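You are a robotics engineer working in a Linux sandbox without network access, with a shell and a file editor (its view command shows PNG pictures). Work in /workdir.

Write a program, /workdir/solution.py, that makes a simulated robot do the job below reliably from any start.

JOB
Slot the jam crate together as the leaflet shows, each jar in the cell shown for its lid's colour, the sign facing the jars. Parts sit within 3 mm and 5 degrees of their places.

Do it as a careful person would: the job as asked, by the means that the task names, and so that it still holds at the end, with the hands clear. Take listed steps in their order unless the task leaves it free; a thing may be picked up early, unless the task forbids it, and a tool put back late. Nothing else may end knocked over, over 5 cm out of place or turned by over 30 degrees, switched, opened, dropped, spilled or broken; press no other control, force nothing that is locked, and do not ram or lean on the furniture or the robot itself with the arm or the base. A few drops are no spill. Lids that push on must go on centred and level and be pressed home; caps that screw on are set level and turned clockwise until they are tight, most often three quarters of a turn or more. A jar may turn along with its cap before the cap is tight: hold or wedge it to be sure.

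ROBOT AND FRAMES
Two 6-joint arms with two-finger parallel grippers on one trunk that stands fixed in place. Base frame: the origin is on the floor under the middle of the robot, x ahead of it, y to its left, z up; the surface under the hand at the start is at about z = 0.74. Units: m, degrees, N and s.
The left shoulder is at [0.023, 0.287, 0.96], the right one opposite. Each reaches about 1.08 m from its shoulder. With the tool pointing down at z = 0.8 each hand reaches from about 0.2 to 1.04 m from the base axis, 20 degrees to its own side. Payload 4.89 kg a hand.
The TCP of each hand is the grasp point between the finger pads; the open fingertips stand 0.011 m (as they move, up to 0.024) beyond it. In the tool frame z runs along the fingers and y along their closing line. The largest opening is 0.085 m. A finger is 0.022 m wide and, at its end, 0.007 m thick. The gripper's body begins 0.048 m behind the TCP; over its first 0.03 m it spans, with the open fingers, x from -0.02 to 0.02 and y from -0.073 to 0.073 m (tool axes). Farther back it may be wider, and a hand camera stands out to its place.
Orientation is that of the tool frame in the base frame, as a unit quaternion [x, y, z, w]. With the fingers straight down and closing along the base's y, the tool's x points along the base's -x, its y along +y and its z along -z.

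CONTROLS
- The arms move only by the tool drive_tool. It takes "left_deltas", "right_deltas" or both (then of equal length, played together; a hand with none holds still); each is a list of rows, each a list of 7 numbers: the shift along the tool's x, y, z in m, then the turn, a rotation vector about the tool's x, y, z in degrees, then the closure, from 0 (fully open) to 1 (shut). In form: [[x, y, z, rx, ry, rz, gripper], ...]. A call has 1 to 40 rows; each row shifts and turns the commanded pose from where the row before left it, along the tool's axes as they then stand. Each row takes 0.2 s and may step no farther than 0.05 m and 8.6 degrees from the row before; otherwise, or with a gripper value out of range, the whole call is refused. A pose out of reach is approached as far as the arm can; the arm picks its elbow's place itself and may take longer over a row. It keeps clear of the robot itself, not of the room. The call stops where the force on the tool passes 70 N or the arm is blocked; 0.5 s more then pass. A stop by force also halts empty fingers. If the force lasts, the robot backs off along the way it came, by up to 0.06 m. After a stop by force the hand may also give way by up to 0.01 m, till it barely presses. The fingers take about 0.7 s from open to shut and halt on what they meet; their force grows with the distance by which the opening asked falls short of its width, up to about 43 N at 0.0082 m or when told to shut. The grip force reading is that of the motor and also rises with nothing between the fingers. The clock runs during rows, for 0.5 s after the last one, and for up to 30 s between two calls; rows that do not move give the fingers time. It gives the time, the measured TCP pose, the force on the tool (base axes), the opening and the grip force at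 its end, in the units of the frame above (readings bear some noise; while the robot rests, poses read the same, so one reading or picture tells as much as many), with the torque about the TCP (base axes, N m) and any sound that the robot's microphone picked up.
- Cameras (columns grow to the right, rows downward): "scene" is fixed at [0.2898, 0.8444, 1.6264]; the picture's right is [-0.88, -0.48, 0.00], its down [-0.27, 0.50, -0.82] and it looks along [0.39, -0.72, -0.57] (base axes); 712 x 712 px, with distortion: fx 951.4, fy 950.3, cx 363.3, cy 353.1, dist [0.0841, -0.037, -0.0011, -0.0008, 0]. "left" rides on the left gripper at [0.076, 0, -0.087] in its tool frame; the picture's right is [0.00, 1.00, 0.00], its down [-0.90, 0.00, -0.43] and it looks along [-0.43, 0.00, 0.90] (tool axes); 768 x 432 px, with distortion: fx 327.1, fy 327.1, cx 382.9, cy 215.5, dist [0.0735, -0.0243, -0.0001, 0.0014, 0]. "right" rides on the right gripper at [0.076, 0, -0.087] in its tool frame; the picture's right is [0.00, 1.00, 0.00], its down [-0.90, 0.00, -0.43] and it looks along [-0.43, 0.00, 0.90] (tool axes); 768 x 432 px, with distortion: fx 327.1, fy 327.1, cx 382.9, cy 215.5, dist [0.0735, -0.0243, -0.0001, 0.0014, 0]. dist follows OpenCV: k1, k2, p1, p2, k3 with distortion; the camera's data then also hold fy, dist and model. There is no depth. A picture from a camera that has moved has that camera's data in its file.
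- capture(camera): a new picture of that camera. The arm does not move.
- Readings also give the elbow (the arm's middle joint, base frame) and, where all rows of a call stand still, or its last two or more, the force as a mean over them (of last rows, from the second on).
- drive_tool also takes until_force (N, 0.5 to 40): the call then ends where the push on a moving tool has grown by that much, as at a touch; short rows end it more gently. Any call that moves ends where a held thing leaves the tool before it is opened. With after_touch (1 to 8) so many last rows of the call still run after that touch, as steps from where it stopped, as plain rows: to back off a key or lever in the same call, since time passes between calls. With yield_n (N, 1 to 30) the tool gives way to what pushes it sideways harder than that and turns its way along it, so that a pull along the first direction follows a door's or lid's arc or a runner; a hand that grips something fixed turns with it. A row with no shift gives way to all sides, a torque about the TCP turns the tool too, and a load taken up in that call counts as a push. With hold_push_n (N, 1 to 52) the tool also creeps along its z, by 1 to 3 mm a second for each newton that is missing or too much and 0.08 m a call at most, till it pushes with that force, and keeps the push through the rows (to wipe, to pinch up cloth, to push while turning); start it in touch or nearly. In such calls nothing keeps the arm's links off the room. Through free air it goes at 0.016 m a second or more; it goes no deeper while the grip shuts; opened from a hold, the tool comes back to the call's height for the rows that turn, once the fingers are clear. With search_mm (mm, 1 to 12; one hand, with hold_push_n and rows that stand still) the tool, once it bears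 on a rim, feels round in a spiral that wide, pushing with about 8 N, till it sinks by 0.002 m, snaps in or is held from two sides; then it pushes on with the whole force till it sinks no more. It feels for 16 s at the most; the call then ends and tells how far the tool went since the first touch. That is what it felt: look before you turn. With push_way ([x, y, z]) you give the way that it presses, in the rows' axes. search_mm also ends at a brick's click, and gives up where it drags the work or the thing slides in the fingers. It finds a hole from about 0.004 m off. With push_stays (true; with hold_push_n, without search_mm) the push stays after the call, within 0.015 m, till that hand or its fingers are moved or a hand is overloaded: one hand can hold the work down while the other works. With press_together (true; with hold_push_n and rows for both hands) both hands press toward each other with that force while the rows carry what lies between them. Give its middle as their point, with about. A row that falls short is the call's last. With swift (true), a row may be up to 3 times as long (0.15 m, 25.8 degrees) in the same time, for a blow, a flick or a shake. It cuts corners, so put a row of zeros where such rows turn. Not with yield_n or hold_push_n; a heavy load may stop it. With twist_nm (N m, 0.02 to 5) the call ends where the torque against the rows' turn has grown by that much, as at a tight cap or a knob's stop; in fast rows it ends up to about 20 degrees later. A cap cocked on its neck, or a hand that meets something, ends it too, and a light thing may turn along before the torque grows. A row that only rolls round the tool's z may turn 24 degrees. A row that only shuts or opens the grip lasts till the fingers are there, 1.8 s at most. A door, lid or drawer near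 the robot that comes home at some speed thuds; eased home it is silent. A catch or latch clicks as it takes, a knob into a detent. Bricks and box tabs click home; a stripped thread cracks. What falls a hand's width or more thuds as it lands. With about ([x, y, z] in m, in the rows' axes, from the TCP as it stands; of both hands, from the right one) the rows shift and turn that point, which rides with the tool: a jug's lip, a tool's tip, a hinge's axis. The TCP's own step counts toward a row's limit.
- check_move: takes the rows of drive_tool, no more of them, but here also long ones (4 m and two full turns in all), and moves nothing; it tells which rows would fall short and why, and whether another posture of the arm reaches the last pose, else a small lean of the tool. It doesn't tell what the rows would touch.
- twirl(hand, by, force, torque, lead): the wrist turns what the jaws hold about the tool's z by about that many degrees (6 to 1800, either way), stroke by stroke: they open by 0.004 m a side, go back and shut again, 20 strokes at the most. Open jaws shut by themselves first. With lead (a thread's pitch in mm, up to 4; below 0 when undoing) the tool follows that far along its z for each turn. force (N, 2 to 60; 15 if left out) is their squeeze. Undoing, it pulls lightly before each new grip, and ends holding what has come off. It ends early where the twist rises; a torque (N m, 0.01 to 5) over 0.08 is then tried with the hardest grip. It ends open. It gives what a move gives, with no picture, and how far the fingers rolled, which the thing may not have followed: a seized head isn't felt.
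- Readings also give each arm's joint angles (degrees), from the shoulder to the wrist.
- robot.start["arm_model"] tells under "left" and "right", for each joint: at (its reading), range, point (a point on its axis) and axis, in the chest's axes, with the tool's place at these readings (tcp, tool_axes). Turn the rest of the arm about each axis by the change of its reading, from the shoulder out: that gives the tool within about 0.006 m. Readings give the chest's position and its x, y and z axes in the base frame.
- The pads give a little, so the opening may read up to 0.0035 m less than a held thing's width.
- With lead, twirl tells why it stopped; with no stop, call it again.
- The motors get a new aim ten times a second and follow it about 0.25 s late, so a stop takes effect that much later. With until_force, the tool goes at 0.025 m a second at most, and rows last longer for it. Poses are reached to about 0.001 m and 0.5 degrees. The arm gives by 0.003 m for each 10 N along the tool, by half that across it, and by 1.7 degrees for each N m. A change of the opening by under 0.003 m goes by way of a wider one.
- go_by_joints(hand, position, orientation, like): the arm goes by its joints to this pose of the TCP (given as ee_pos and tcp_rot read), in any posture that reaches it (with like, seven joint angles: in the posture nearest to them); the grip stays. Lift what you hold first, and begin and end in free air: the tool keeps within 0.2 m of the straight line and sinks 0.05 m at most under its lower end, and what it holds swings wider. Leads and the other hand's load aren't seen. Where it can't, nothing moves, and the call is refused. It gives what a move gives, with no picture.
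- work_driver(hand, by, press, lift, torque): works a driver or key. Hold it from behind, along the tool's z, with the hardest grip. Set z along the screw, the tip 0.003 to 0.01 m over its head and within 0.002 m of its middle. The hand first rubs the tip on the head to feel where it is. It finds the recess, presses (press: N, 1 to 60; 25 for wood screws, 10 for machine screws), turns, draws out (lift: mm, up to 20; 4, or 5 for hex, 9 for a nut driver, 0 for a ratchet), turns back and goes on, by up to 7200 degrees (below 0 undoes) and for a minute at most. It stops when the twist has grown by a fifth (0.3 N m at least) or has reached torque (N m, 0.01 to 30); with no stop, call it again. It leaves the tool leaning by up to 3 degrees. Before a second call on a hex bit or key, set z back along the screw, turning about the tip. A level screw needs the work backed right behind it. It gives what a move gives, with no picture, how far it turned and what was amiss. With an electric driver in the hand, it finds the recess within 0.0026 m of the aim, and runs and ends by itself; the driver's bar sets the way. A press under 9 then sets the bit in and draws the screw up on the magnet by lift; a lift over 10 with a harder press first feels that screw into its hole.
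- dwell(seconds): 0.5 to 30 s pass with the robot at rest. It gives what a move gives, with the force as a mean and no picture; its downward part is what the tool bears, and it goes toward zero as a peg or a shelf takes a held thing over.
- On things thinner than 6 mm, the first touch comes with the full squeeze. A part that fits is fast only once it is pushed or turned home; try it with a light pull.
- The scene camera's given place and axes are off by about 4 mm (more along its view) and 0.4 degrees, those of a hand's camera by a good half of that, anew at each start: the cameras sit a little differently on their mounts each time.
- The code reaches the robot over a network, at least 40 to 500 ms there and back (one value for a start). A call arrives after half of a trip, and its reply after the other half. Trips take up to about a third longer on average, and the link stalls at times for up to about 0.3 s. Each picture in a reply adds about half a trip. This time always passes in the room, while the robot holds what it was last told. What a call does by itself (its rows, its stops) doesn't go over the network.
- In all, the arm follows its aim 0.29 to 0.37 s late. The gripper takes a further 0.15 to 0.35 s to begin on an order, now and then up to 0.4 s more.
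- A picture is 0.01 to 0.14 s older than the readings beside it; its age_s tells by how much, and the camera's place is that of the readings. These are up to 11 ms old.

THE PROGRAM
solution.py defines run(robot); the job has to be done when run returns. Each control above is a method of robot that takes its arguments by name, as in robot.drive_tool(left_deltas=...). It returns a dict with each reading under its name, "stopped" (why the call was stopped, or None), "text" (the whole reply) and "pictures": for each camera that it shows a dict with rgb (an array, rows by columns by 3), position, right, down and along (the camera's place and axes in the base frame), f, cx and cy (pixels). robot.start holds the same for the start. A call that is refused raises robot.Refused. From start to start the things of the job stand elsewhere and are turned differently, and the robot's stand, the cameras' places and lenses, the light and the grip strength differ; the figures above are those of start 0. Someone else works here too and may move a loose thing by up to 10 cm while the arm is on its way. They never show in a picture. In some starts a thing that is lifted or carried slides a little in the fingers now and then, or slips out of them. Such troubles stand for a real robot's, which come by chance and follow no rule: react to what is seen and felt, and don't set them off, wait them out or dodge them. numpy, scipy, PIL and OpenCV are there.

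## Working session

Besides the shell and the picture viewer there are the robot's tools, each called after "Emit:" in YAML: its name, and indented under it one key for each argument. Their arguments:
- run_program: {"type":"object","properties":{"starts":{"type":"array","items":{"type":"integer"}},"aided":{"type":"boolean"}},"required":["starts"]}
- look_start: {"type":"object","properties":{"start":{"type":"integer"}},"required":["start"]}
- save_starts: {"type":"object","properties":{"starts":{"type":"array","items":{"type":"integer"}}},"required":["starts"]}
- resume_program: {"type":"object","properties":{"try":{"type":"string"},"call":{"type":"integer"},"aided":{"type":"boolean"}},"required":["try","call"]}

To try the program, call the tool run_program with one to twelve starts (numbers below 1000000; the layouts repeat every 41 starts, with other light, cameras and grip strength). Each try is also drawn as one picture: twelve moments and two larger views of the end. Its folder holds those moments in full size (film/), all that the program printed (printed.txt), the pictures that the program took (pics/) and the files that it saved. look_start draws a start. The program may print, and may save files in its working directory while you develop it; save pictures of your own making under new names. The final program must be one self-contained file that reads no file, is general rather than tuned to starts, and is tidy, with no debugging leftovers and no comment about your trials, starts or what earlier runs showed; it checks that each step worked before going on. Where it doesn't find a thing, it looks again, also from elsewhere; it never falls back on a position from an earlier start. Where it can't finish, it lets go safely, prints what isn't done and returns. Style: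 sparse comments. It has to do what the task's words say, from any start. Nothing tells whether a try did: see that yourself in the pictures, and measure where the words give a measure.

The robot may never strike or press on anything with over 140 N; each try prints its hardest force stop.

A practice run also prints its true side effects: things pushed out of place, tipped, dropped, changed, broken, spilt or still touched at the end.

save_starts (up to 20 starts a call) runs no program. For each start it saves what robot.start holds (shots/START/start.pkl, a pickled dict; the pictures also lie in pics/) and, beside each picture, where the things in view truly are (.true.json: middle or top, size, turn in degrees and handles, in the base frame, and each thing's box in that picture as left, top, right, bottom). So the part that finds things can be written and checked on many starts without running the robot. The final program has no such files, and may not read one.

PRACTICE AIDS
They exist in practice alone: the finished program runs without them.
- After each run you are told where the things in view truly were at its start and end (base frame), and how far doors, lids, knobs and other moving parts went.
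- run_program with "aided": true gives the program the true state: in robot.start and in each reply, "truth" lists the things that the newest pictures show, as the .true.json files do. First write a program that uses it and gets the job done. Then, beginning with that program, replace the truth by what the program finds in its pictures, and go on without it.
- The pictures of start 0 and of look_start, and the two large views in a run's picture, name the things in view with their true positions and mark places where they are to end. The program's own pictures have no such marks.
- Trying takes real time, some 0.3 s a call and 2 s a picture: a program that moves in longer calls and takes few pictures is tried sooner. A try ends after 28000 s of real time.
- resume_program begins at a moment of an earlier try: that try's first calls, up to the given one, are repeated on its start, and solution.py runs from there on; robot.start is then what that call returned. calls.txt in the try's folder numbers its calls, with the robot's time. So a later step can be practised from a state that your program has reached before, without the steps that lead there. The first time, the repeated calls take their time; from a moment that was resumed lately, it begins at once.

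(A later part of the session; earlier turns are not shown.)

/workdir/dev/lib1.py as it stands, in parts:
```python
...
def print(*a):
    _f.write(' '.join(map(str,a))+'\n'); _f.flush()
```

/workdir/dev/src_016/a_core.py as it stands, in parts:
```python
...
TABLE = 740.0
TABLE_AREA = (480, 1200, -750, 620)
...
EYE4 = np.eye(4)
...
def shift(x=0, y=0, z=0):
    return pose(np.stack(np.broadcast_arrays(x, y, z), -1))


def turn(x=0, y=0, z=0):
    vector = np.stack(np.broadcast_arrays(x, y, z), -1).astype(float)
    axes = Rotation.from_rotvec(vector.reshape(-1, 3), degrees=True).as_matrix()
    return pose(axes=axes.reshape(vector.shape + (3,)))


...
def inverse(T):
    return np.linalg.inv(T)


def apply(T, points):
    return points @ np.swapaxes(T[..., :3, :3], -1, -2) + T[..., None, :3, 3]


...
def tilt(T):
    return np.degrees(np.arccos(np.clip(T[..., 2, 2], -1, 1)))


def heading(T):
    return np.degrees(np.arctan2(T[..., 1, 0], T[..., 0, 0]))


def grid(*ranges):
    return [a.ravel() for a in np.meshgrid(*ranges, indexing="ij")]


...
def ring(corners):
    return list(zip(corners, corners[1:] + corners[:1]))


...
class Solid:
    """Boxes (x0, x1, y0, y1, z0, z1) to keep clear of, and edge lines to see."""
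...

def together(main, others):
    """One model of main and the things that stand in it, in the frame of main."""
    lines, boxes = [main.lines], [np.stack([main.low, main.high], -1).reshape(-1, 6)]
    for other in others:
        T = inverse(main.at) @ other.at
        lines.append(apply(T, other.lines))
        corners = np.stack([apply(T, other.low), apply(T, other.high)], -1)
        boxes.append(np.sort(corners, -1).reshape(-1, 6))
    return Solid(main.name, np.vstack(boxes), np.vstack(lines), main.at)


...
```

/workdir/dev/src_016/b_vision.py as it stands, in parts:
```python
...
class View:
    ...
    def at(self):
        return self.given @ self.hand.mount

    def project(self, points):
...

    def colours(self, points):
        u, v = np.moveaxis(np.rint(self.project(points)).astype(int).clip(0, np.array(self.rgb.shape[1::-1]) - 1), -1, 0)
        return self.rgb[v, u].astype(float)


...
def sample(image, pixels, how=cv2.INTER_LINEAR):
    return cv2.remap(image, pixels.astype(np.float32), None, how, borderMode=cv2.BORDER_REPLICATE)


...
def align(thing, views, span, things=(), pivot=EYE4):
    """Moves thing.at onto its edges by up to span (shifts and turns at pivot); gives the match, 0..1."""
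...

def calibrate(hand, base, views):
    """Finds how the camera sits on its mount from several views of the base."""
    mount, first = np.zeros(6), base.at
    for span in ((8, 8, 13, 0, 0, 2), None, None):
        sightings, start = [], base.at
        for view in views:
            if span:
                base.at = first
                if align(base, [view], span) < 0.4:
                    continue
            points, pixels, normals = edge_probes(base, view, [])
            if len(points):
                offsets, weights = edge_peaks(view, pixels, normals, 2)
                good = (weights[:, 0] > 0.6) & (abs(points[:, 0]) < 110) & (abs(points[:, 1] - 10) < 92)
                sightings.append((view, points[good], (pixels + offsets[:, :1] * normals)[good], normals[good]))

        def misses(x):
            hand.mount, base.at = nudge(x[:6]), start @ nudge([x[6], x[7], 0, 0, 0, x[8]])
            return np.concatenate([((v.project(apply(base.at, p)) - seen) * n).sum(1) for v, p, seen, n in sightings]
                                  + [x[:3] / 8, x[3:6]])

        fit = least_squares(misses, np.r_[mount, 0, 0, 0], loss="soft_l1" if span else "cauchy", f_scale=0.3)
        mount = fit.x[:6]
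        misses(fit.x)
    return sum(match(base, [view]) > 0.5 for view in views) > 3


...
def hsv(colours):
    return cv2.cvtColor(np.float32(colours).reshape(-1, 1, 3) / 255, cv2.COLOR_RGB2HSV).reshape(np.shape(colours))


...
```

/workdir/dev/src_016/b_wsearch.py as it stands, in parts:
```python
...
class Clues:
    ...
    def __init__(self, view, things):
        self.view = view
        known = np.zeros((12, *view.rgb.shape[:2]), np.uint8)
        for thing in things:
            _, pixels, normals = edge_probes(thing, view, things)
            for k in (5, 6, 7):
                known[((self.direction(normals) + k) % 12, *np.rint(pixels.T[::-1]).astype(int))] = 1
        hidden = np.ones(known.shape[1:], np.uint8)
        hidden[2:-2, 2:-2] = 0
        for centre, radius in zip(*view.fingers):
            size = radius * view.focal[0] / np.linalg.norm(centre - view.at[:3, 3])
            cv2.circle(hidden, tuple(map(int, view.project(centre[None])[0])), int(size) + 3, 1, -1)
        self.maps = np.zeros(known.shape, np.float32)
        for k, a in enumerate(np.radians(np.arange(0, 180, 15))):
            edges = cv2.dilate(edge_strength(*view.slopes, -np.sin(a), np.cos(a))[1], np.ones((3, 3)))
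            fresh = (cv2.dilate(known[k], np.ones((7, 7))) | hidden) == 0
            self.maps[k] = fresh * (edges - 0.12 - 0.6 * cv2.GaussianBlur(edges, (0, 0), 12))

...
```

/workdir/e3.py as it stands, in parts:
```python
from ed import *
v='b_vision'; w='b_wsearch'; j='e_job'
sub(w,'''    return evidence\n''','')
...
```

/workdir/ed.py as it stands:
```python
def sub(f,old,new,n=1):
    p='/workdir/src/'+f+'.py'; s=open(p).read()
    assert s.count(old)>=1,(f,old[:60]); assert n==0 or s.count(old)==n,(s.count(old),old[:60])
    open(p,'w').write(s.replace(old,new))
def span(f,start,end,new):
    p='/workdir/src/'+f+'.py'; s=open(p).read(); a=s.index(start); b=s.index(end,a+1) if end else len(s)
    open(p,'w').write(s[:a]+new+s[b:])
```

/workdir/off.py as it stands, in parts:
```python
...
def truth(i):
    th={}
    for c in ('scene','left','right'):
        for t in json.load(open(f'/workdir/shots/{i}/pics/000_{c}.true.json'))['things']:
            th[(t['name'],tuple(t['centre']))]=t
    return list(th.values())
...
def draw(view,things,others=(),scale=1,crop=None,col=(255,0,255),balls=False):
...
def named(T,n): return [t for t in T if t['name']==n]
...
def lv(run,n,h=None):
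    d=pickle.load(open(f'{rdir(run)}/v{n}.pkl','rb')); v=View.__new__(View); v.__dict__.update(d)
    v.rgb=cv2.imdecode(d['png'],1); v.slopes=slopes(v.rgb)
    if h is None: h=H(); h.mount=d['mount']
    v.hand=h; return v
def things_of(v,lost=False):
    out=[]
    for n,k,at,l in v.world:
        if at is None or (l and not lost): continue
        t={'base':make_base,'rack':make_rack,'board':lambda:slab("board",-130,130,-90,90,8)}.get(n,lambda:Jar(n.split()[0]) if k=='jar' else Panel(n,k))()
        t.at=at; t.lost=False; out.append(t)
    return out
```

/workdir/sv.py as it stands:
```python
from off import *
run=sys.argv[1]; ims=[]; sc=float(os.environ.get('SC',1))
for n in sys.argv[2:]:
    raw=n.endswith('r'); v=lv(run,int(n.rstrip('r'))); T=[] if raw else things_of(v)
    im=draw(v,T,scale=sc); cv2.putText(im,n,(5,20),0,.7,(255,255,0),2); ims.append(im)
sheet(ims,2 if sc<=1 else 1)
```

```bash
cd /workdir && cat off.py ed.py; cat t25.py; cat t21.py; cat t6.py; ls shots | wc -l; ls runs | tail -40; ls shots/1 shots/1/pics
```

```text
import sys,pickle,time,json,glob,os
for _p in sorted(glob.glob('/workdir/src/[a-y]_*.py')): exec(compile(open(_p).read(),_p,'exec'))
np.set_printoptions(precision=2,suppress=True,linewidth=170)
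CAM=pose((76,0,-87),np.array([[0,1,0],[-np.cos(np.radians(25.5)),0,-np.sin(np.radians(25.5))],[-np.sin(np.radians(25.5)),0,np.cos(np.radians(25.5))]]).T)
class H:
    def __init__(s,opening=85): s.mount=np.eye(4); s.opening=opening; s.at=np.eye(4)
def mkview(p,h=None,opening=85):
    h=h or H(); h.opening=opening
    u,_,v=np.linalg.svd(np.array([p[k] for k in('right','down','along')],float).T)
    h.at=pose(1000*np.array(p['position']),u@v)@inverse(CAM)
    return View(p,h)
def load(run,n,h=None,opening=85):
    r=pickle.load(open(f'/workdir/runs/{run}/{n}.pkl','rb')); v=mkview(list(r['pictures'].values())[0],h,opening); v.truth=r.get('truth'); return v
def truth(i):
    th={}
    for c in ('scene','left','right'):
        for t in json.load(open(f'/workdir/shots/{i}/pics/000_{c}.true.json'))['things']:
            th[(t['name'],tuple(t['centre']))]=t
    return list(th.values())
def shot(i,side):
    s=pickle.load(open(f'/workdir/shots/{i}/start.pkl','rb')); return mkview(s['pictures'][side])
def draw(view,things,others=(),scale=1,crop=None,col=(255,0,255),balls=False):
    im=cv2.resize(view.rgb,None,fx=scale,fy=scale,interpolation=cv2.INTER_CUBIC)
    for t in things:
        _,px,n=edge_probes(t,view,[o for o in list(things)+list(others) if o is not t])
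        for p in (px+.5)*scale-.5: cv2.circle(im,(int(p[0]*16),int(p[1]*16)),14,col,-1,cv2.LINE_AA,4)
    if balls:
        for c,r in zip(*view.fingers):
            d=np.linalg.norm(c-view.at[:3,3]); p=view.project(c[None])[0]*scale
            cv2.circle(im,(int(p[0]),int(p[1])),int(r/d*327*scale),(0,255,255),1)
    if crop is not None:
        c,w,h=crop; p=view.project(np.array(c,float)[None])[0]*scale
        im=cv2.getRectSubPix(im,(w,h),(float(np.clip(round(p[0]),0,im.shape[1]-1))+.5,float(np.clip(round(p[1]),0,im.shape[0]-1))+.5))
    return im
def sheet(ims,cols,name='a'):
    ims=list(ims)
    while len(ims)%cols: ims.append(ims[0]*0)
    cv2.imwrite('/workdir/view/'+name+'.png',np.vstack([np.hstack(ims[j:j+cols]) for j in range(0,len(ims),cols)])[...,::-1])
def tb(t): return shift(*np.array(t['centre'])*1000)@turn(z=t['yaw'])
def named(T,n): return [t for t in T if t['name']==n]
KINDS=['cross']*4+['long']*3+['sign']
def full_rack(at):
    r=make_rack(); r.at=at; ps=[Panel(str(i),k) for i,k in enumerate(KINDS)]
    for p,y in zip(ps,SLOTS): p.at=at@shift(0,y,p.depth)
    return r,ps
def rdir(run): return f'/workdir/runs/{run}'
def lv(run,n,h=None):
    d=pickle.load(open(f'{rdir(run)}/v{n}.pkl','rb')); v=View.__new__(View); v.__dict__.update(d)
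    v.rgb=cv2.imdecode(d['png'],1); v.slopes=slopes(v.rgb)
    if h is None: h=H(); h.mount=d['mount']
    v.hand=h; return v
def things_of(v,lost=False):
    out=[]
    for n,k,at,l in v.world:
        if at is None or (l and not lost): continue
        t={'base':make_base,'rack':make_rack,'board':lambda:slab("board",-130,130,-90,90,8)}.get(n,lambda:Jar(n.split()[0]) if k=='jar' else Panel(n,k))()
        t.at=at; t.lost=False; out.append(t)
    return out
def sub(f,old,new,n=1):
    p='/workdir/src/'+f+'.py'; s=open(p).read()
    assert s.count(old)>=1,(f,old[:60]); assert n==0 or s.count(old)==n,(s.count(old),old[:60])
    open(p,'w').write(s.replace(old,new))
def span(f,start,end,new):
    p='/workdir/src/'+f+'.py'; s=open(p).read(); a=s.index(start); b=s.index(end,a+1) if end else len(s)
    open(p,'w').write(s[:a]+new+s[b:])
from off import *
s=pickle.load(open('/workdir/shots/1/start.pkl','rb')); h=H(); h.at=shift(0,0,5000); v=View(s['pictures']['scene'],h)
px=np.array([(349,275),(468,393),(557,272),(404,157)],float)
def corners(x):
    T=shift(x[0],x[1],742)@turn(z=x[2])@turn(y=x[3]); w,hh=x[4]/2,x[5]
    return apply(T,np.array([(0,w,0),(0,-w,0),(0,-w,hh),(0,w,hh)]))
f=least_squares(lambda x:(v.project(corners(x))-px).ravel(),[990,50,0,30,400,300]); print(f.x,f.fun); print(corners(f.x)); print(v.on_level([(532,353)],742))
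V=[lv('017_start1',n) for n in (69,70,71,72,73)]
obs=[(1,0,(1295-768,229)),(1,1,(983-768,210)),(2,0,(326,710-432)),(3,0,(921-768,627-432)),(4,0,(138,1089-864)),(4,1,(421,898-864))]
for c in (0,1):
    g=least_squares(lambda p:np.concatenate([V[k].project(p[None])[0]-u for k,cc,u in obs if cc==c]),[990,50,742.]); print(g.x,g.fun)
# rectified face from hand views
T=shift(f.x[0],f.x[1],742)@turn(z=f.x[2])@turn(y=f.x[3])
y,z=np.meshgrid(np.arange(230,-230,-1.),np.arange(360,-20,-1.))
sheet([sample(w.rgb,w.project(apply(T,np.stack([0*y,y,z],-1)))) for w in [v]+V],3)
exec(open('/workdir/t6.py').read().split("if __name__")[0])
_a=align; LOG=[]
def align(thing,views,span,things=(),pivot=EYE4):
    q=_a(thing,views,span,things,pivot); LOG.append((q,thing.at)); return q
import off; off.align=align
def rep(true,sym=360,tol=12):
    good=[q for q,T in LOG if np.linalg.norm((T-true)[:2,3])<tol and abs((heading(inverse(true)@T)+sym/2)%sym-sym/2)<4]
    bad=[q for q,T in LOG if q not in good]; k=[i for i,(q,T) in enumerate(LOG) if q in good][:1]; LOG.clear()
    return '%.2f #%s bad %.2f'%(max(good+[0]),k,max(bad+[0]))
for d in sorted(glob.glob('runs/01[134]*'))[int(sys.argv[1])::2]:
    run=d[5:]; i=int(run.split('start')[1])%41
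    J,r=world(i); V=[lv(run,n) for n in range(2)]
    if V[1].hands[0][0][2,2]>-0.999: continue
    packed=together(J.rack,J.panels); tr,tb_=J.rack.at,J.base.at; t=time.time()
    out=[]
    spot(packed,748,V,0.45); out.append(rep(tr))
    spot(J.base,752,V,0.45,[packed] if packed.at is not None else []); out.append(rep(tb_))
    J.base.at=tb_; bt=J.board.at
    R=[lv(run,n) for n in range(7,min(14,len(glob.glob(d+'/v*.pkl'))))]; R=[v for v in R if v.side=='right'][:3]
    for k in range(len(R)-1):
        spot(J.board,748,R[k:k+2],0.4,[J.base,J.rack]); out.append(rep(bt,180,40))
    print(run,*out,'%.1f'%(time.time()-t),sep=' | ',flush=True)
from off import *
COL=dict(str='red',apr='orange',lem='yellow',goo='green',bil='blue',dam='purple')
class Rb:
    Refused=KeyError
def world(i,job=None):
    r=Rb(); r.start=pickle.load(open(f'/workdir/shots/{i}/start.pkl','rb')); J=Job(r); T=truth(i)
    J.base.at=tb(named(T,'jam crate base')[0])@shift(0,-11.5,6); s=tb(named(T,'crate sign')[0]); J.rack.at=s@shift(0,-126,-69)
    for p,y in zip(J.panels,SLOTS): p.at=J.rack.at@shift(0,y,p.depth)
    b=named(T,'taster jar board'); J.board.at=tb(b[0])@shift(z=4) if b else shift(J.rack.at[0,3]+5,J.rack.at[1,3]-590,748)@turn(z=-90)
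    for t in T:
        if t['name'].endswith('jar'):
            j=[j for j in J.jars if j.colour==COL[t['name'][:3]]][0]; j.at=shift(*np.array(t['centre'])*1000+[0,0,38]); j.lost=False
    return J,r
def d(G): 
    if G[1] is None: return 'NONE'
    return '%.0f'%G[0]
if __name__=='__main__':
  for i in range(41):
    t=time.time(); J,r=world(i); ch,js=J.better_stand(); st=ch@J.base.at
    L,R=J.hands; sg=J.panels[7]; hs=J.hands
    near = 1 if np.dot(J.base.at[:2, 0], L.home[:2, 3] - [400, 0] - J.base.at[:2, 3]) > 0 else -1
    out=[d(best_grip(L,J.panels[0],J.grips['cross'],J.base.at@cross_seat(99*near),J.things(J.panels[0],*hs),55))]
    J.base.at=st
    for j in js: j.lost=True
    out.append(d(best_grip(L,J.panels[1],J.grips['cross'],st@cross_seat(-99*near),J.things(*J.panels[:2],*hs),55)))
    for p,u in zip(J.panels[:4],(-99,-33,33,99)): p.at=st@cross_seat(u)[0]
    G=best_grip(L,sg,J.grips['sign'],J.rack.at@shift(0,SLOTS[0],138)[None],J.things(sg,*hs),115); out.append('S'+d(G)); sg.at=J.rack.at@shift(0,SLOTS[0],138)
    for p,v in zip([J.panels[k] for k in(6,4,5)],(0,-66,66)):
        out.append(d(best_grip(L,p,J.grips['long'],st@long_seat(v),J.things(p,*hs),55))); p.at=st@long_seat(v)[0]
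    by={j.colour:j for j in J.jars}
    for row in(0,1):
        for c in(2,1,0):
            j=by[PLAN[row][c]]
            if not j.lost: out.append('j'+d(best_grip(R,j,J.grips['jar'],st@cell_seat(row,c),J.things(j,*hs),55)))
            j.at=st@cell_seat(row,c)[0]; j.lost=False
    out.append('S'+d(best_grip(L,sg,J.grips['sign'],st@SIGN_SEAT,J.things(sg,*hs),55)))
    print(i,ch[:2,3],len(js),*out,'%.1fs'%(time.time()-t),r.start['chest position'][2],r.start['left_ee_pos'][2],r.start['right_ee_pos'][2])
42
011_start9
012_start13
012_start3
012_start8
012_start9
013_start51
013_start53
013_start55
013_start59
013_start63
013_start67
013_start70
013_start80
014_start56
014_start57
014_start58
014_start60
014_start61
014_start96
015_start137
015_start62
015_start64
015_start65
015_start66
015_start68
015_start69
015_start71
016_start72
016_start73
016_start74
016_start75
016_start76
016_start77
016_start78
016_start79
016_start81
017_start1
017_start18
017_start29
017_start5
shots/1:
pics
start.pkl

shots/1/pics:
000_left.json
000_left.png
000_left.true.json
000_right.json
000_right.png
000_right.true.json
000_scene.json
000_scene.png
000_scene.true.json
```

```bash
cd /workdir && python sv.py 017_start1 69 70 71 72 && grep -n "FORCED" -A40 runs/017_start1/log.txt | cut -c1-200 | sed -n 1,70p
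```

```text
144: 146  364.6   FORCED DROP long divider <[875.1 325.5 860.7] [ -0.    0.1 -87.4]>
145- 148  367.3   SETBACK forced
146- 148  367.3  search long divider
147- 161  392.1      sight rack [v49,v50,v51,v52,v53] q0.72 [-0.1  0.2  0. ] [0. 0. 0.] @ [800.5 391.9 748. ] tilt 0.0
148- 161  392.1      locate long divider [v49,v50,v51,v52,v53] True q0.79 [876.1 312.1 780.6] tilt 10.6 pitch 10.6 head 91
149- 161  392.1       truth 0.43 long divider [0.88,0.31,0.78] 11 -89.00
150- 161  392.1  grasp left hand long divider <[-60.   0. -11.] [180.   0.   0.]> 6.00
151- 165  418.0      confirm long divider [v54] q0.82 [0.  0.3 0. ] [-0.  0.  0.] @ [875.8 308.4 800.3] tilt 10.6
152- 167  421.6      drive left 9 {'until_force': 6} [877.5 251.6 778.2] F [-0.1, 0.1, -0.8] w 0.0198 
153- 168  423.0  lift left hand 3
154- 169  424.9      drive left 6 {'until_force': 3} [876.5 252.2 803.2] F [-1.3, -1.0, -0.8] w 0.0057 
155- 169  424.9  place left hand base <[ 0.  0. 40.] [  0.   0. 180.]>
156- 172  435.0      sight base [v55] q0.66 [ 0.3 -0.3  0. ] [0. 0. 0.] @ [820.7  78.  752. ] tilt 0.0
157- 173  435.0      side_view base [v56] q0.69 [-1.8  1.6  0.6] [ 0.  0. -0.] @ [822.3  79.8 752.6] tilt 0.0
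158- 173  435.0      check_hold long divider [v55,v56] q0.70 [0.  0.2 0.1] [0.  0.1 0.3] @ [820.2  78.6 864.5] tilt 0.2
159- 173  435.0      check_hold long divider [v55,v56] q0.70 [0.  0.2 0.1] [0.  0.1 0.3] @ [820.2  78.6 864.5] tilt 0.2
160- 173  435.0      slide 0.0
161- 173  435.0      check_hold long divider [v55,v56] q0.72 [-0.6 -0.  -0.1] [-0.  -0.1  0. ] @ [820.3  78.  864.5] tilt 0.2
162- 174  437.8      drive left 6 {'until_force': 5} [820.3  19.8 826.5] F [0.1, -0.9, 0.3] w 0.0057 
163- 175  437.8      sight base [v57] q0.67 [-0.3  0.1  0. ] [0. 0. 0.] @ [820.8  78.3 752. ] tilt 0.0
164- 176  437.8      side_view base [v58] q0.66 [-1.5  1.6  0.6] [ 0.  0. -0.] @ [822.4  79.8 752.6] tilt 0.0
165- 176  437.8      check_hold long divider [v57,v58] q0.72 [-0.  -0.1  0.1] [ 0. -0. -0.] @ [820.   79.2 837.7] tilt 0.3
166- 176  437.8      check_hold long divider [v57,v58] q0.72 [-0.  -0.1  0.1] [ 0. -0. -0.] @ [820.   79.2 837.7] tilt 0.3
167- 176  437.8      slide -0.0
168- 176  437.8      check_hold long divider [v57,v58] q0.72 [0.1 0.  0. ] [ 0.  0. -0.] @ [820.   79.3 837.7] tilt 0.3
169- 178  446.9      drive left 32 {'until_force': 5} [821.2  18.1 780.6] F [-0.1, 0.1, 1.5] w 0.0057 stopped in row 32 (left hand): the force on the tool changed by as muc
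170- 179  449.3      drive left 8 {'until_force': 12} [821.7  18.6 780.6] F [0.4, -0.3, 1.1] w 0.0057 stopped in row 8 (left hand): the force on the tool changed by as much
171- 179  449.3  release left hand base <[820.8  78.3 792. ] [ 0.  -0.  90.5]>
172- 182  452.4      sight base [v59] q0.73 [-0.1 -0.4  0. ] [ 0.   0.  -0.1] @ [820.4  78.4 752. ] tilt 0.0
173- 183  452.4      side_view base [v60] q0.72 [-1.5  2.4  0.3] [ 0.  0. -0.] @ [822.7  79.9 752.3] tilt 0.0
174- 183  452.4      slide 0.0
175- 183  452.4      confirm long divider [v59,v60] q0.86 [0.1 0.  0.1] [-0.7  0.  -0.1] @ [820.4  78.4 792.1] tilt 0.7
176- 183  452.4 bring side base A(2, 4, 4)
177- 183  452.4  grasp left hand side <[ 0.  0. -4.] [180.   0.   0.]> 6.00
178- 187  465.0      sight rack [v61] q0.74 [-0.4 -0.4  0. ] [ 0.  0. -0.] @ [800.1 392.3 748. ] tilt 0.0
179- 187  465.0      confirm side [v61] q0.88 [0. 0. 0.] [ 0.  0. -0.] @ [818.1 393.3 788. ] tilt 0.0
180- 189  468.8      drive left 9 {'until_force': 6} [816.7 391.9 783.6] F [1.1, 0.4, -0.8] w 0.02 
181- 190  470.4  lift left hand 3
182- 191  472.3      drive left 6 {'until_force': 3} [817.5 392.5 807.6] F [0.1, 0.7, 0.3] w 0.006 
183- 191  472.3  place left hand base <[  0. -66.  40.] [0. 0. 0.]>
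184- 193  477.4      sight base [v62] q0.70 [-0.4  0.3  0. ] [ 0.  0. -0.] @ [820.7  78.7 752. ] tilt 0.0
--
212: 212  513.2   FORCED DROP side <[886.4  79.9 864.5] [ -0.1  -0.2 -89.9]>
213- 214  515.9   SETBACK forced
214- 214  515.9  search side
215- 228  547.1      sight base [v69,v70,v71,v72,v73] q0.68 [0.6 0.5 0. ] [0.  0.  0.1] @ [821.3  78.4 752. ] tilt 0.0
216- 228  547.1      locate side [v69,v70,v71,v72,v73] True q0.46 [988.4 130.1 765. ] tilt 22.3 pitch 0.2 head -95
217- 228  547.1       truth 112.81 crate side [0.89,0.08,0.77] 1 -90.00
218- 228  547.1  grasp left hand side <[  0.   0. -11.] [  0. 180.   0.]> 6.00
219- 232  572.5      confirm side [v74] q0.63 [-0.  -1.3  0. ] [ 0.  -0.  -0.1] @ [979.6 130.9 783.1] tilt 22.3
220- 234  576.2      drive left 9 {'until_force': 6} [981.6 130.2 780.6] F [1.2, 0.4, -0.7] w 0.0204 stopped in row 9 (left hand): the force on the tool changed by as much
221- 235  577.9   SETBACK the fingers did not get round the side
222- 235  577.9  search side
223- 248  608.0      sight base [v75,v76,v77,v78,v79] q0.65 [0.1 0.  0. ] [0. 0. 0.] @ [821.4  78.3 752. ] tilt 0.0
224- 248  608.0      locate side [v75,v76,v77,v78,v79] True q0.52 [999.5 148.6 765.9] tilt 9.8 pitch -0.1 head -96
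225- 248  608.0       truth 131.58 crate side [0.89,0.08,0.77] 1 -90.00
226- 248  608.0  rake side
227- 248  608.0  clear_round side
228- 248  608.0  search side
229- 260  647.2      sight base [v80,v81,v82,v83,v84] q0.66 [0.2 0.1 0. ] [ 0.  0. -0.] @ [821.5  78.1 752. ] tilt 0.0
230- 260  647.2      locate side [v80,v81,v82,v83,v84] True q0.55 [1001.2  150.5  764.3] tilt 6.8 pitch -0.1 head -96
231- 260  647.2       truth 134.15 crate side [0.89,0.08,0.77] 1 -90.00
232- 260  647.2  rake side
233- 260  647.2  clear_round side
234- 260  647.2  search side
235- 272  688.4      sight base [v85,v86,v87,v88,v89] q0.66 [-0.1  0.   0. ] [0. 0. 0.] @ [821.5  78.1 752. ] tilt 0.0
236- 272  688.4      locate side [v85,v86,v87,v88,v89] True q0.56 [1001.3  150.9  764.4] tilt 6.7 pitch -0.1 head -96
237- 272  688.4       truth 134.36 crate side [0.89,0.08,0.77] 1 -90.00
238- 272  688.4  rake side
239- 272  688.4  clear_round side
```

View /workdir/view/a.png

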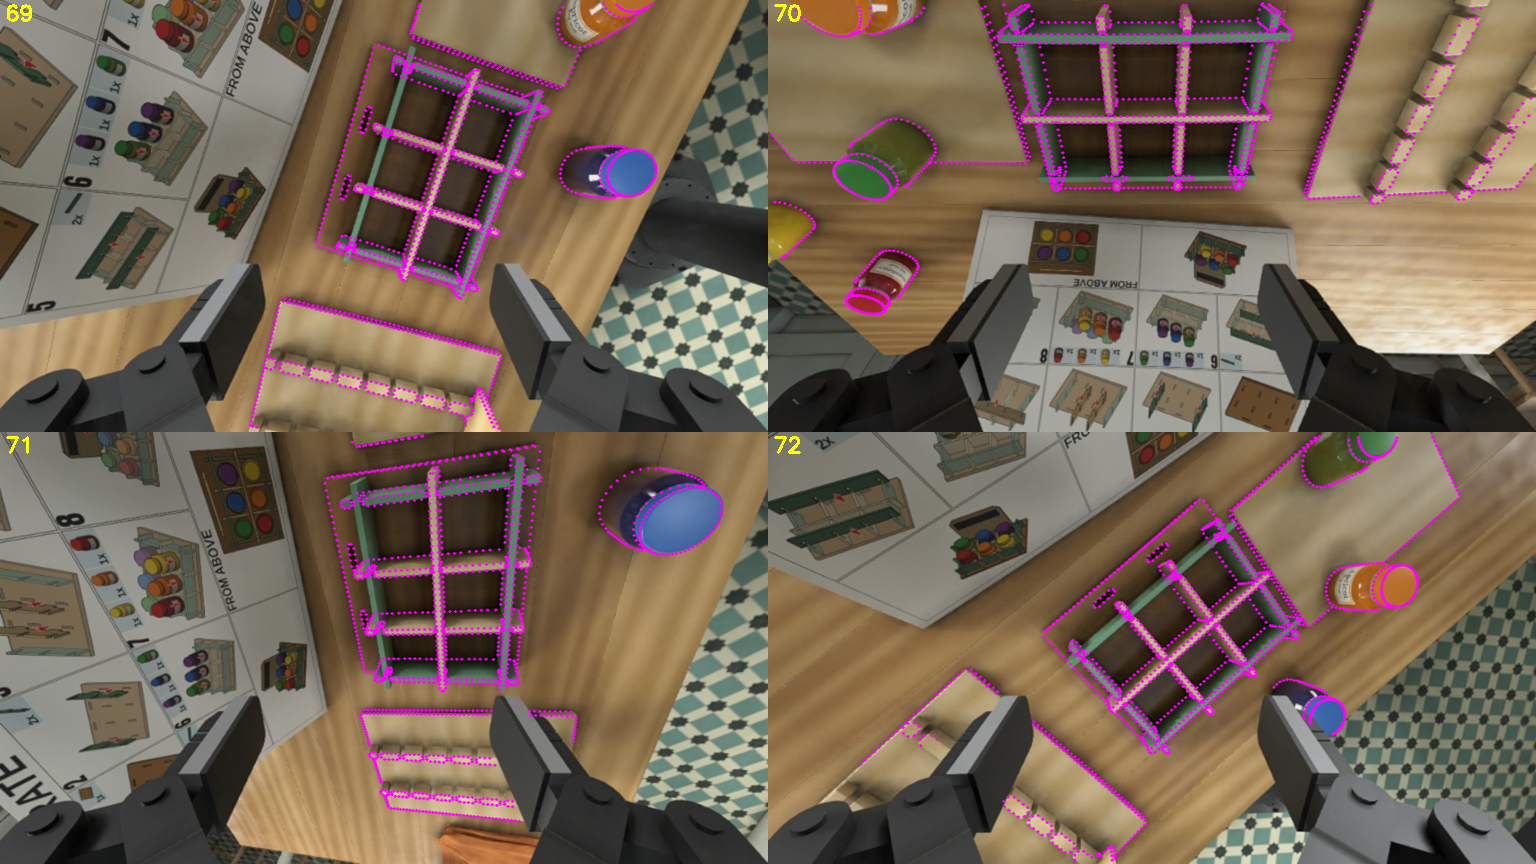

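```bash
cd /workdir && python - <<'E'
from off import *
for i in range(41):
    T=truth(i); l=[t for t in T if 'leaf' in t['name']]; b=named(T,'jam crate base')[0]
    print(i,[(t['name'],t['centre'],t.get('size'),t['yaw'],t.get('tilt')) for t in l], b['centre'], b['yaw'])
print(sorted({t['name'] for i in range(41) for t in truth(i)}))
E
```

```text
0 [] [0.701, -0.083, 0.746] 111.0
1 [] [0.849, 0.079, 0.746] -91.0
2 [] [0.823, 0.126, 0.746] -92.0
3 [] [0.747, 0.018, 0.746] -4.0
4 [] [0.846, -0.02, 0.746] -101.0
5 [] [0.825, 0.013, 0.746] 74.0
6 [] [0.785, -0.045, 0.746] -108.0
7 [] [0.815, 0.052, 0.746] -93.0
8 [] [0.883, 0.015, 0.746] -89.0
9 [] [0.74, 0.002, 0.746] -84.0
10 [] [0.847, 0.002, 0.746] -90.0
11 [] [0.849, -0.02, 0.746] -99.0
12 [] [0.744, -0.078, 0.746] -151.0
13 [] [0.896, -0.064, 0.746] -83.0
14 [] [0.888, 0.149, 0.746] 175.0
15 [] [0.813, -0.007, 0.746] -89.0
16 [] [0.818, 0.129, 0.746] -98.0
17 [] [0.825, -0.051, 0.746] -99.0
18 [] [0.834, -0.078, 0.746] -91.0
19 [] [0.717, 0.06, 0.746] 6.0
20 [] [0.819, 0.01, 0.746] -88.0
21 [] [0.741, -0.013, 0.746] -98.0
22 [] [0.751, 0.013, 0.746] -32.0
23 [] [0.816, 0.11, 0.746] -90.0
24 [] [0.753, 0.006, 0.746] 4.0
25 [] [0.813, -0.01, 0.746] 0.0
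26 [] [0.878, 0.072, 0.746] 81.0
27 [] [0.822, 0.034, 0.746] 96.0
28 [] [0.826, -0.001, 0.746] -80.0
29 [] [0.683, 0.075, 0.746] 84.0
30 [] [0.846, 0.095, 0.746] -84.0
31 [] [0.828, -0.009, 0.746] -79.0
32 [] [0.824, 0.072, 0.746] -93.0
33 [] [0.832, 0.093, 0.746] -89.0
34 [] [0.738, 0.108, 0.746] 48.0
35 [] [0.829, 0.123, 0.746] -10.0
36 [] [0.785, 0.012, 0.746] 3.0
37 [] [0.808, -0.095, 0.746] -95.0
38 [] [0.765, 0.062, 0.746] 179.0
39 [] [0.881, -0.094, 0.746] -84.0
40 [] [0.772, 0.068, 0.746] 100.0
['apricot taster jar', 'bilberry taster jar', 'crate end', 'crate panel stand', 'crate side', 'crate sign', 'damson taster jar', 'gooseberry taster jar', 'jam crate base', 'lemon curd taster jar', 'long divider', 'short divider', 'strawberry taster jar', 'taster jar board']
```

```bash
cd /workdir && cp -r src dev/src_017 && python - <<'E'
from ed import *
sub('a_core','''def together(main, others):''','''def make_leaflet():
    """z runs up the sheet and x into it; the origin is the middle of its lower edge."""
    rules = [((0, -202, z), (0, 202, z)) for z in (93, 180, 266)] + [((0, 0, 8), (0, 0, 266))]
    return Solid("leaflet", [(0, 40, -210, 210, 0, 297)],
                 ring([(0, -210, 0), (0, 210, 0), (0, 210, 297), (0, -210, 297)]) + rules)


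def together(main, others):''')
sub('b_vision','''def calibrate(hand, base, views):''','''def spot_leaflet(leaflet, views, things):
    """Finds the sheet that leans at the back of the table by its pale face against the wood."""
    x, y, yaw = grid(np.arange(780, TABLE_AREA[1], 12), np.arange(-400, 401, 25), np.arange(-40, 41, 5))
    lean, feet = turn(y=30), shift(x, y, TABLE + 4) @ turn(z=yaw)
    y, z = grid(np.linspace(-195, 195, 7), (14, 100, 190))
    face = apply(lean, np.c_[0 * y, y, z])
    wood = np.r_[np.c_[0 * y - 14, y, 0 * y][::3], [(x, y, 0) for x in (0, 30) for y in (-235, 235)]]
    scores = 0
    for view, (points, sign) in itertools.product(views, ((face, 1), (wood, -1))):
        _, saturation, value = np.moveaxis(hsv(view.rgb), -1, 0)
        pale = np.where(view.covered(), 0, np.where(value > 0.2, np.clip((0.27 - saturation) / 0.08, -1, 1), 0))
        scores += sign * sample(np.float32(pale), view.project(apply(feet, points))).mean(1)
    fits = []
    for leaflet.at in feet[np.argsort(-scores)[:5]] @ lean:
        fits.append((align(leaflet, views, (12, 25, 3, 0, 2, 4), things, inverse(lean)), leaflet.at))
    leaflet.at = max(fits + [(0.25, None)], key=lambda f: f[0])[1]


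def calibrate(hand, base, views):''')
sub('b_vision','''    def colours(self, points):''','''    def covered(self):
        """The pixels that show the fingers, and the picture's rim."""
        mask = np.ones(self.rgb.shape[:2], np.uint8)
        mask[2:-2, 2:-2] = 0
        for centre, radius in zip(*self.fingers):
            size = radius * self.focal[0] / np.linalg.norm(centre - self.at[:3, 3])
            cv2.circle(mask, tuple(map(int, self.project(centre[None])[0])), int(size) + 3, 1, -1)
        return mask

    def colours(self, points):''')
span('b_wsearch','''        hidden = np.ones(known.shape[1:], np.uint8)''','''        self.maps = np.zeros''','''        hidden = view.covered()
        for sheet in (t for t in things if t.name == "leaflet"):
            outline = view.project(apply(sheet.at, sheet.skin))
            cv2.fillConvexPoly(hidden, cv2.convexHull(outline.astype(np.int32)), 1)
''')
E
cat > t26.py <<'E'
from off import *
import off
_a=align; LOG=[]
def align2(thing,views,span,things=(),pivot=EYE4):
    q=_a(thing,views,span,things,pivot); LOG.append(q); return q
off.align=align2
ims=[]
runs=[d[5:] for d in sorted(glob.glob('runs/01[3456]*'))][int(sys.argv[1])::2]
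for run in runs:
    V=[lv(run,n) for n in range(2)]
    if V[1].hands[0][0][2,2]>-0.999: continue
    w=lv(run,12); L=make_leaflet(); t=time.time(); th=things_of(w)
    spot_leaflet(L,V,th)
    print(run,np.array(LOG),None if L.at is None else (L.at[:3,3].round(),round(heading(L.at@turn(y=-30)),1),round(tilt(L.at),1)),'%.1f'%(time.time()-t),flush=True); LOG.clear()
    ims.append(cv2.resize(draw(V[1],[L] if L.at is not None else [],th),None,fx=.5,fy=.5,interpolation=cv2.INTER_AREA))
sheet(ims,4,'ab'[int(sys.argv[1])])
E
(python t26.py 0 > /tmp/o0 & python t26.py 1 > /tmp/o1; wait; cat /tmp/o0 /tmp/o1)
```

```text
013_start51 [0.68 0.46 0.49 0.68 0.46] (array([980.,  22., 748.]), np.float64(-0.4), np.float64(30.4)) 1.8
013_start53 [0.78 0.45 0.74 0.78 0.77] (array([ 977., -106.,  743.]), np.float64(0.5), np.float64(30.8)) 1.2
013_start59 [0.69 0.7  0.7  0.7  0.7 ] (array([990., -83., 749.]), np.float64(-1.2), np.float64(30.7)) 0.9
013_start67 [0.71 0.71 0.54 0.54 0.71] (array([1020.,  110.,  747.]), np.float64(-0.8), np.float64(28.8)) 0.7
013_start80 [0.74 0.75 0.75 0.74 0.75] (array([1028.,  -88.,  749.]), np.float64(0.4), np.float64(30.6)) 0.6
014_start57 [0.76 0.76 0.77 0.76 0.77] (array([987.,  81., 746.]), np.float64(2.3), np.float64(29.1)) 0.7
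014_start60 [0.63 0.44 0.45 0.43 0.61] (array([975.,  54., 749.]), np.float64(-4.0), np.float64(29.8)) 0.7
014_start96 [0.58 0.23 0.56 0.56 0.58] (array([1042.,  100.,  739.]), np.float64(0.7), np.float64(28.4)) 0.6
015_start62 [0.74 0.74 0.74 0.47 0.47] (array([1033.,  -13.,  746.]), np.float64(-3.5), np.float64(30.2)) 0.6
015_start65 [0.72 0.72 0.73 0.74 0.73] (array([981., -26., 749.]), np.float64(1.7), np.float64(30.2)) 0.7
015_start68 [0.73 0.73 0.71 0.77 0.65] (array([989.,  -0., 740.]), np.float64(-2.0), np.float64(30.6)) 0.7
015_start71 [0.73 0.73 0.71 0.73 0.49] (array([977.,  79., 745.]), np.float64(1.8), np.float64(29.7)) 0.7
016_start73 [0.66 0.66 0.66 0.66 0.48] (array([983.,  84., 747.]), np.float64(3.3), np.float64(30.7)) 0.7
016_start75 [0.71 0.71 0.71 0.71 0.49] (array([976., 126., 747.]), np.float64(-1.0), np.float64(29.0)) 0.8
016_start77 [0.76 0.49 0.47 0.75 0.48] (array([1036.,   17.,  749.]), np.float64(-4.1), np.float64(30.9)) 0.6
016_start79 [0.47 0.68 0.47 0.51 0.68] (array([975.,  23., 745.]), np.float64(-1.4), np.float64(30.2)) 0.7Traceback (most recent call last):
  File "/workdir/t26.py", line 12, in <module>
    w=lv(run,12); L=make_leaflet(); t=time.time(); th=things_of(w)
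  File "/workdir/off.py", line 48, in lv
    d=pickle.load(open(f'{rdir(run)}/v{n}.pkl','rb')); v=View.__new__(View); v.__dict__.update(d)
                  ~~~~^^^^^^^^^^^^^^^^^^^^^^^^^^^^^^
FileNotFoundError: [Errno 2] No such file or directory: '/workdir/runs/013_start55/v12.pkl'
```

```bash
cd /workdir && sed -i "s/w=lv(run,12);/w=lv(run,min(12,len(glob.glob(rdir(run)+'\/v*.pkl'))-1));/" t26.py && python t26.py 1 | sed 's/np.float64//g'
```

```text
013_start53 [0.78 0.45 0.74 0.78 0.77] (array([ 977., -106.,  743.]), (0.5), (30.8)) 0.5
013_start59 [0.69 0.7  0.7  0.7  0.7 ] (array([990., -83., 749.]), (-1.2), (30.7)) 0.5
013_start67 [0.71 0.71 0.54 0.54 0.71] (array([1020.,  110.,  747.]), (-0.8), (28.8)) 0.5
013_start80 [0.74 0.75 0.75 0.74 0.75] (array([1028.,  -88.,  749.]), (0.4), (30.6)) 0.5
014_start57 [0.76 0.76 0.77 0.76 0.77] (array([987.,  81., 746.]), (2.3), (29.1)) 0.6
014_start60 [0.63 0.44 0.45 0.43 0.61] (array([975.,  54., 749.]), (-4.0), (29.8)) 0.7
014_start96 [0.58 0.23 0.56 0.56 0.58] (array([1042.,  100.,  739.]), (0.7), (28.4)) 0.6
015_start62 [0.74 0.74 0.74 0.47 0.47] (array([1033.,  -13.,  746.]), (-3.5), (30.2)) 0.5
015_start65 [0.72 0.72 0.73 0.74 0.73] (array([981., -26., 749.]), (1.7), (30.2)) 0.6
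015_start68 [0.73 0.73 0.71 0.77 0.65] (array([989.,  -0., 740.]), (-2.0), (30.6)) 0.6
015_start71 [0.73 0.73 0.71 0.73 0.49] (array([977.,  79., 745.]), (1.8), (29.7)) 0.7
016_start73 [0.66 0.66 0.66 0.66 0.48] (array([983.,  84., 747.]), (3.3), (30.7)) 0.7
016_start75 [0.71 0.71 0.71 0.71 0.49] (array([976., 126., 747.]), (-1.0), (29.0)) 0.7
016_start77 [0.76 0.49 0.47 0.75 0.48] (array([1036.,   17.,  749.]), (-4.1), (30.9)) 0.6
016_start79 [0.47 0.68 0.47 0.51 0.68] (array([975.,  23., 745.]), (-1.4), (30.2)) 0.7
```

View /workdir/view/a.png

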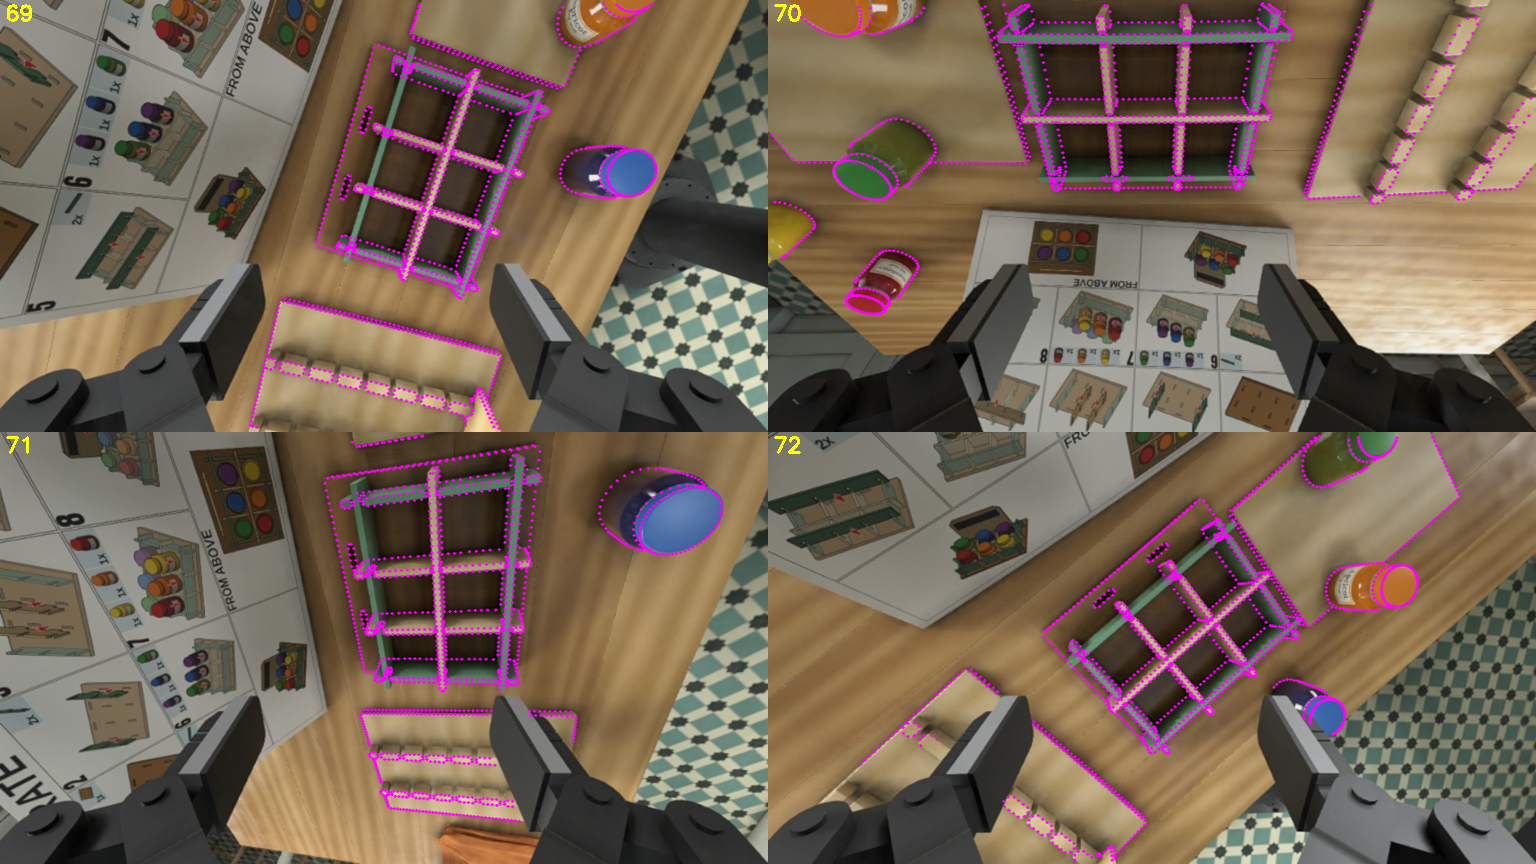

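```bash
cd /workdir && python t26.py 0 | sed 's/np.float64//g'
```

```text
013_start51 [0.68 0.46 0.49 0.68 0.46] (array([980.,  22., 748.]), (-0.4), (30.4)) 0.8
013_start55 [0.63 0.64 0.62 0.5  0.43] (array([1042.,  101.,  749.]), (0.6), (31.0)) 0.7
013_start63 [0.74 0.55 0.74 0.55 0.51] (array([988.,  47., 746.]), (-1.3), (30.4)) 0.7
013_start70 [0.65 0.66 0.66 0.66 0.64] (array([985.,  71., 749.]), (-0.8), (32.9)) 0.7
014_start56 [0.76 0.76 0.76 0.33 0.53] (array([990.,  -9., 744.]), (-3.8), (30.4)) 0.7
014_start58 [0.68 0.68 0.68 0.47 0.64] (array([978., -31., 741.]), (1.1), (30.2)) 0.7
014_start61 [0.53 0.75 0.74 0.74 0.71] (array([978.,  19., 744.]), (-4.8), (30.1)) 0.8
015_start137 [0.72 0.72 0.73 0.55 0.72] (array([1038.,   96.,  749.]), (0.8), (30.5)) 0.9
015_start64 [0.76 0.76 0.52 0.76 0.76] (array([974.,  99., 748.]), (-0.1), (29.2)) 0.8
015_start66 [0.68 0.68 0.6  0.68 0.6 ] (array([989.,   5., 741.]), (-6.2), (30.3)) 1.2
015_start69 [0.64 0.64 0.44 0.64 0.43] (array([976.,  46., 745.]), (-3.2), (31.1)) 0.9
016_start72 [0.75 0.75 0.75 0.53 0.54] (array([979.,  57., 749.]), (-4.3), (28.9)) 0.8
016_start74 [0.74 0.74 0.75 0.49 0.68] (array([979.,  65., 749.]), (-5.8), (29.8)) 1.0
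016_start76 [0.74 0.74 0.54 0.74 0.74] (array([1037.,   76.,  748.]), (5.7), (28.2)) 1.0
016_start78 [0.78 0.78 0.78 0.78 0.77] (array([985., -70., 746.]), (-1.0), (30.4)) 0.9
016_start81 [0.73 0.73 0.52 0.52 0.73] (array([1038.,   34.,  747.]), (3.6), (29.7)) 0.8
```

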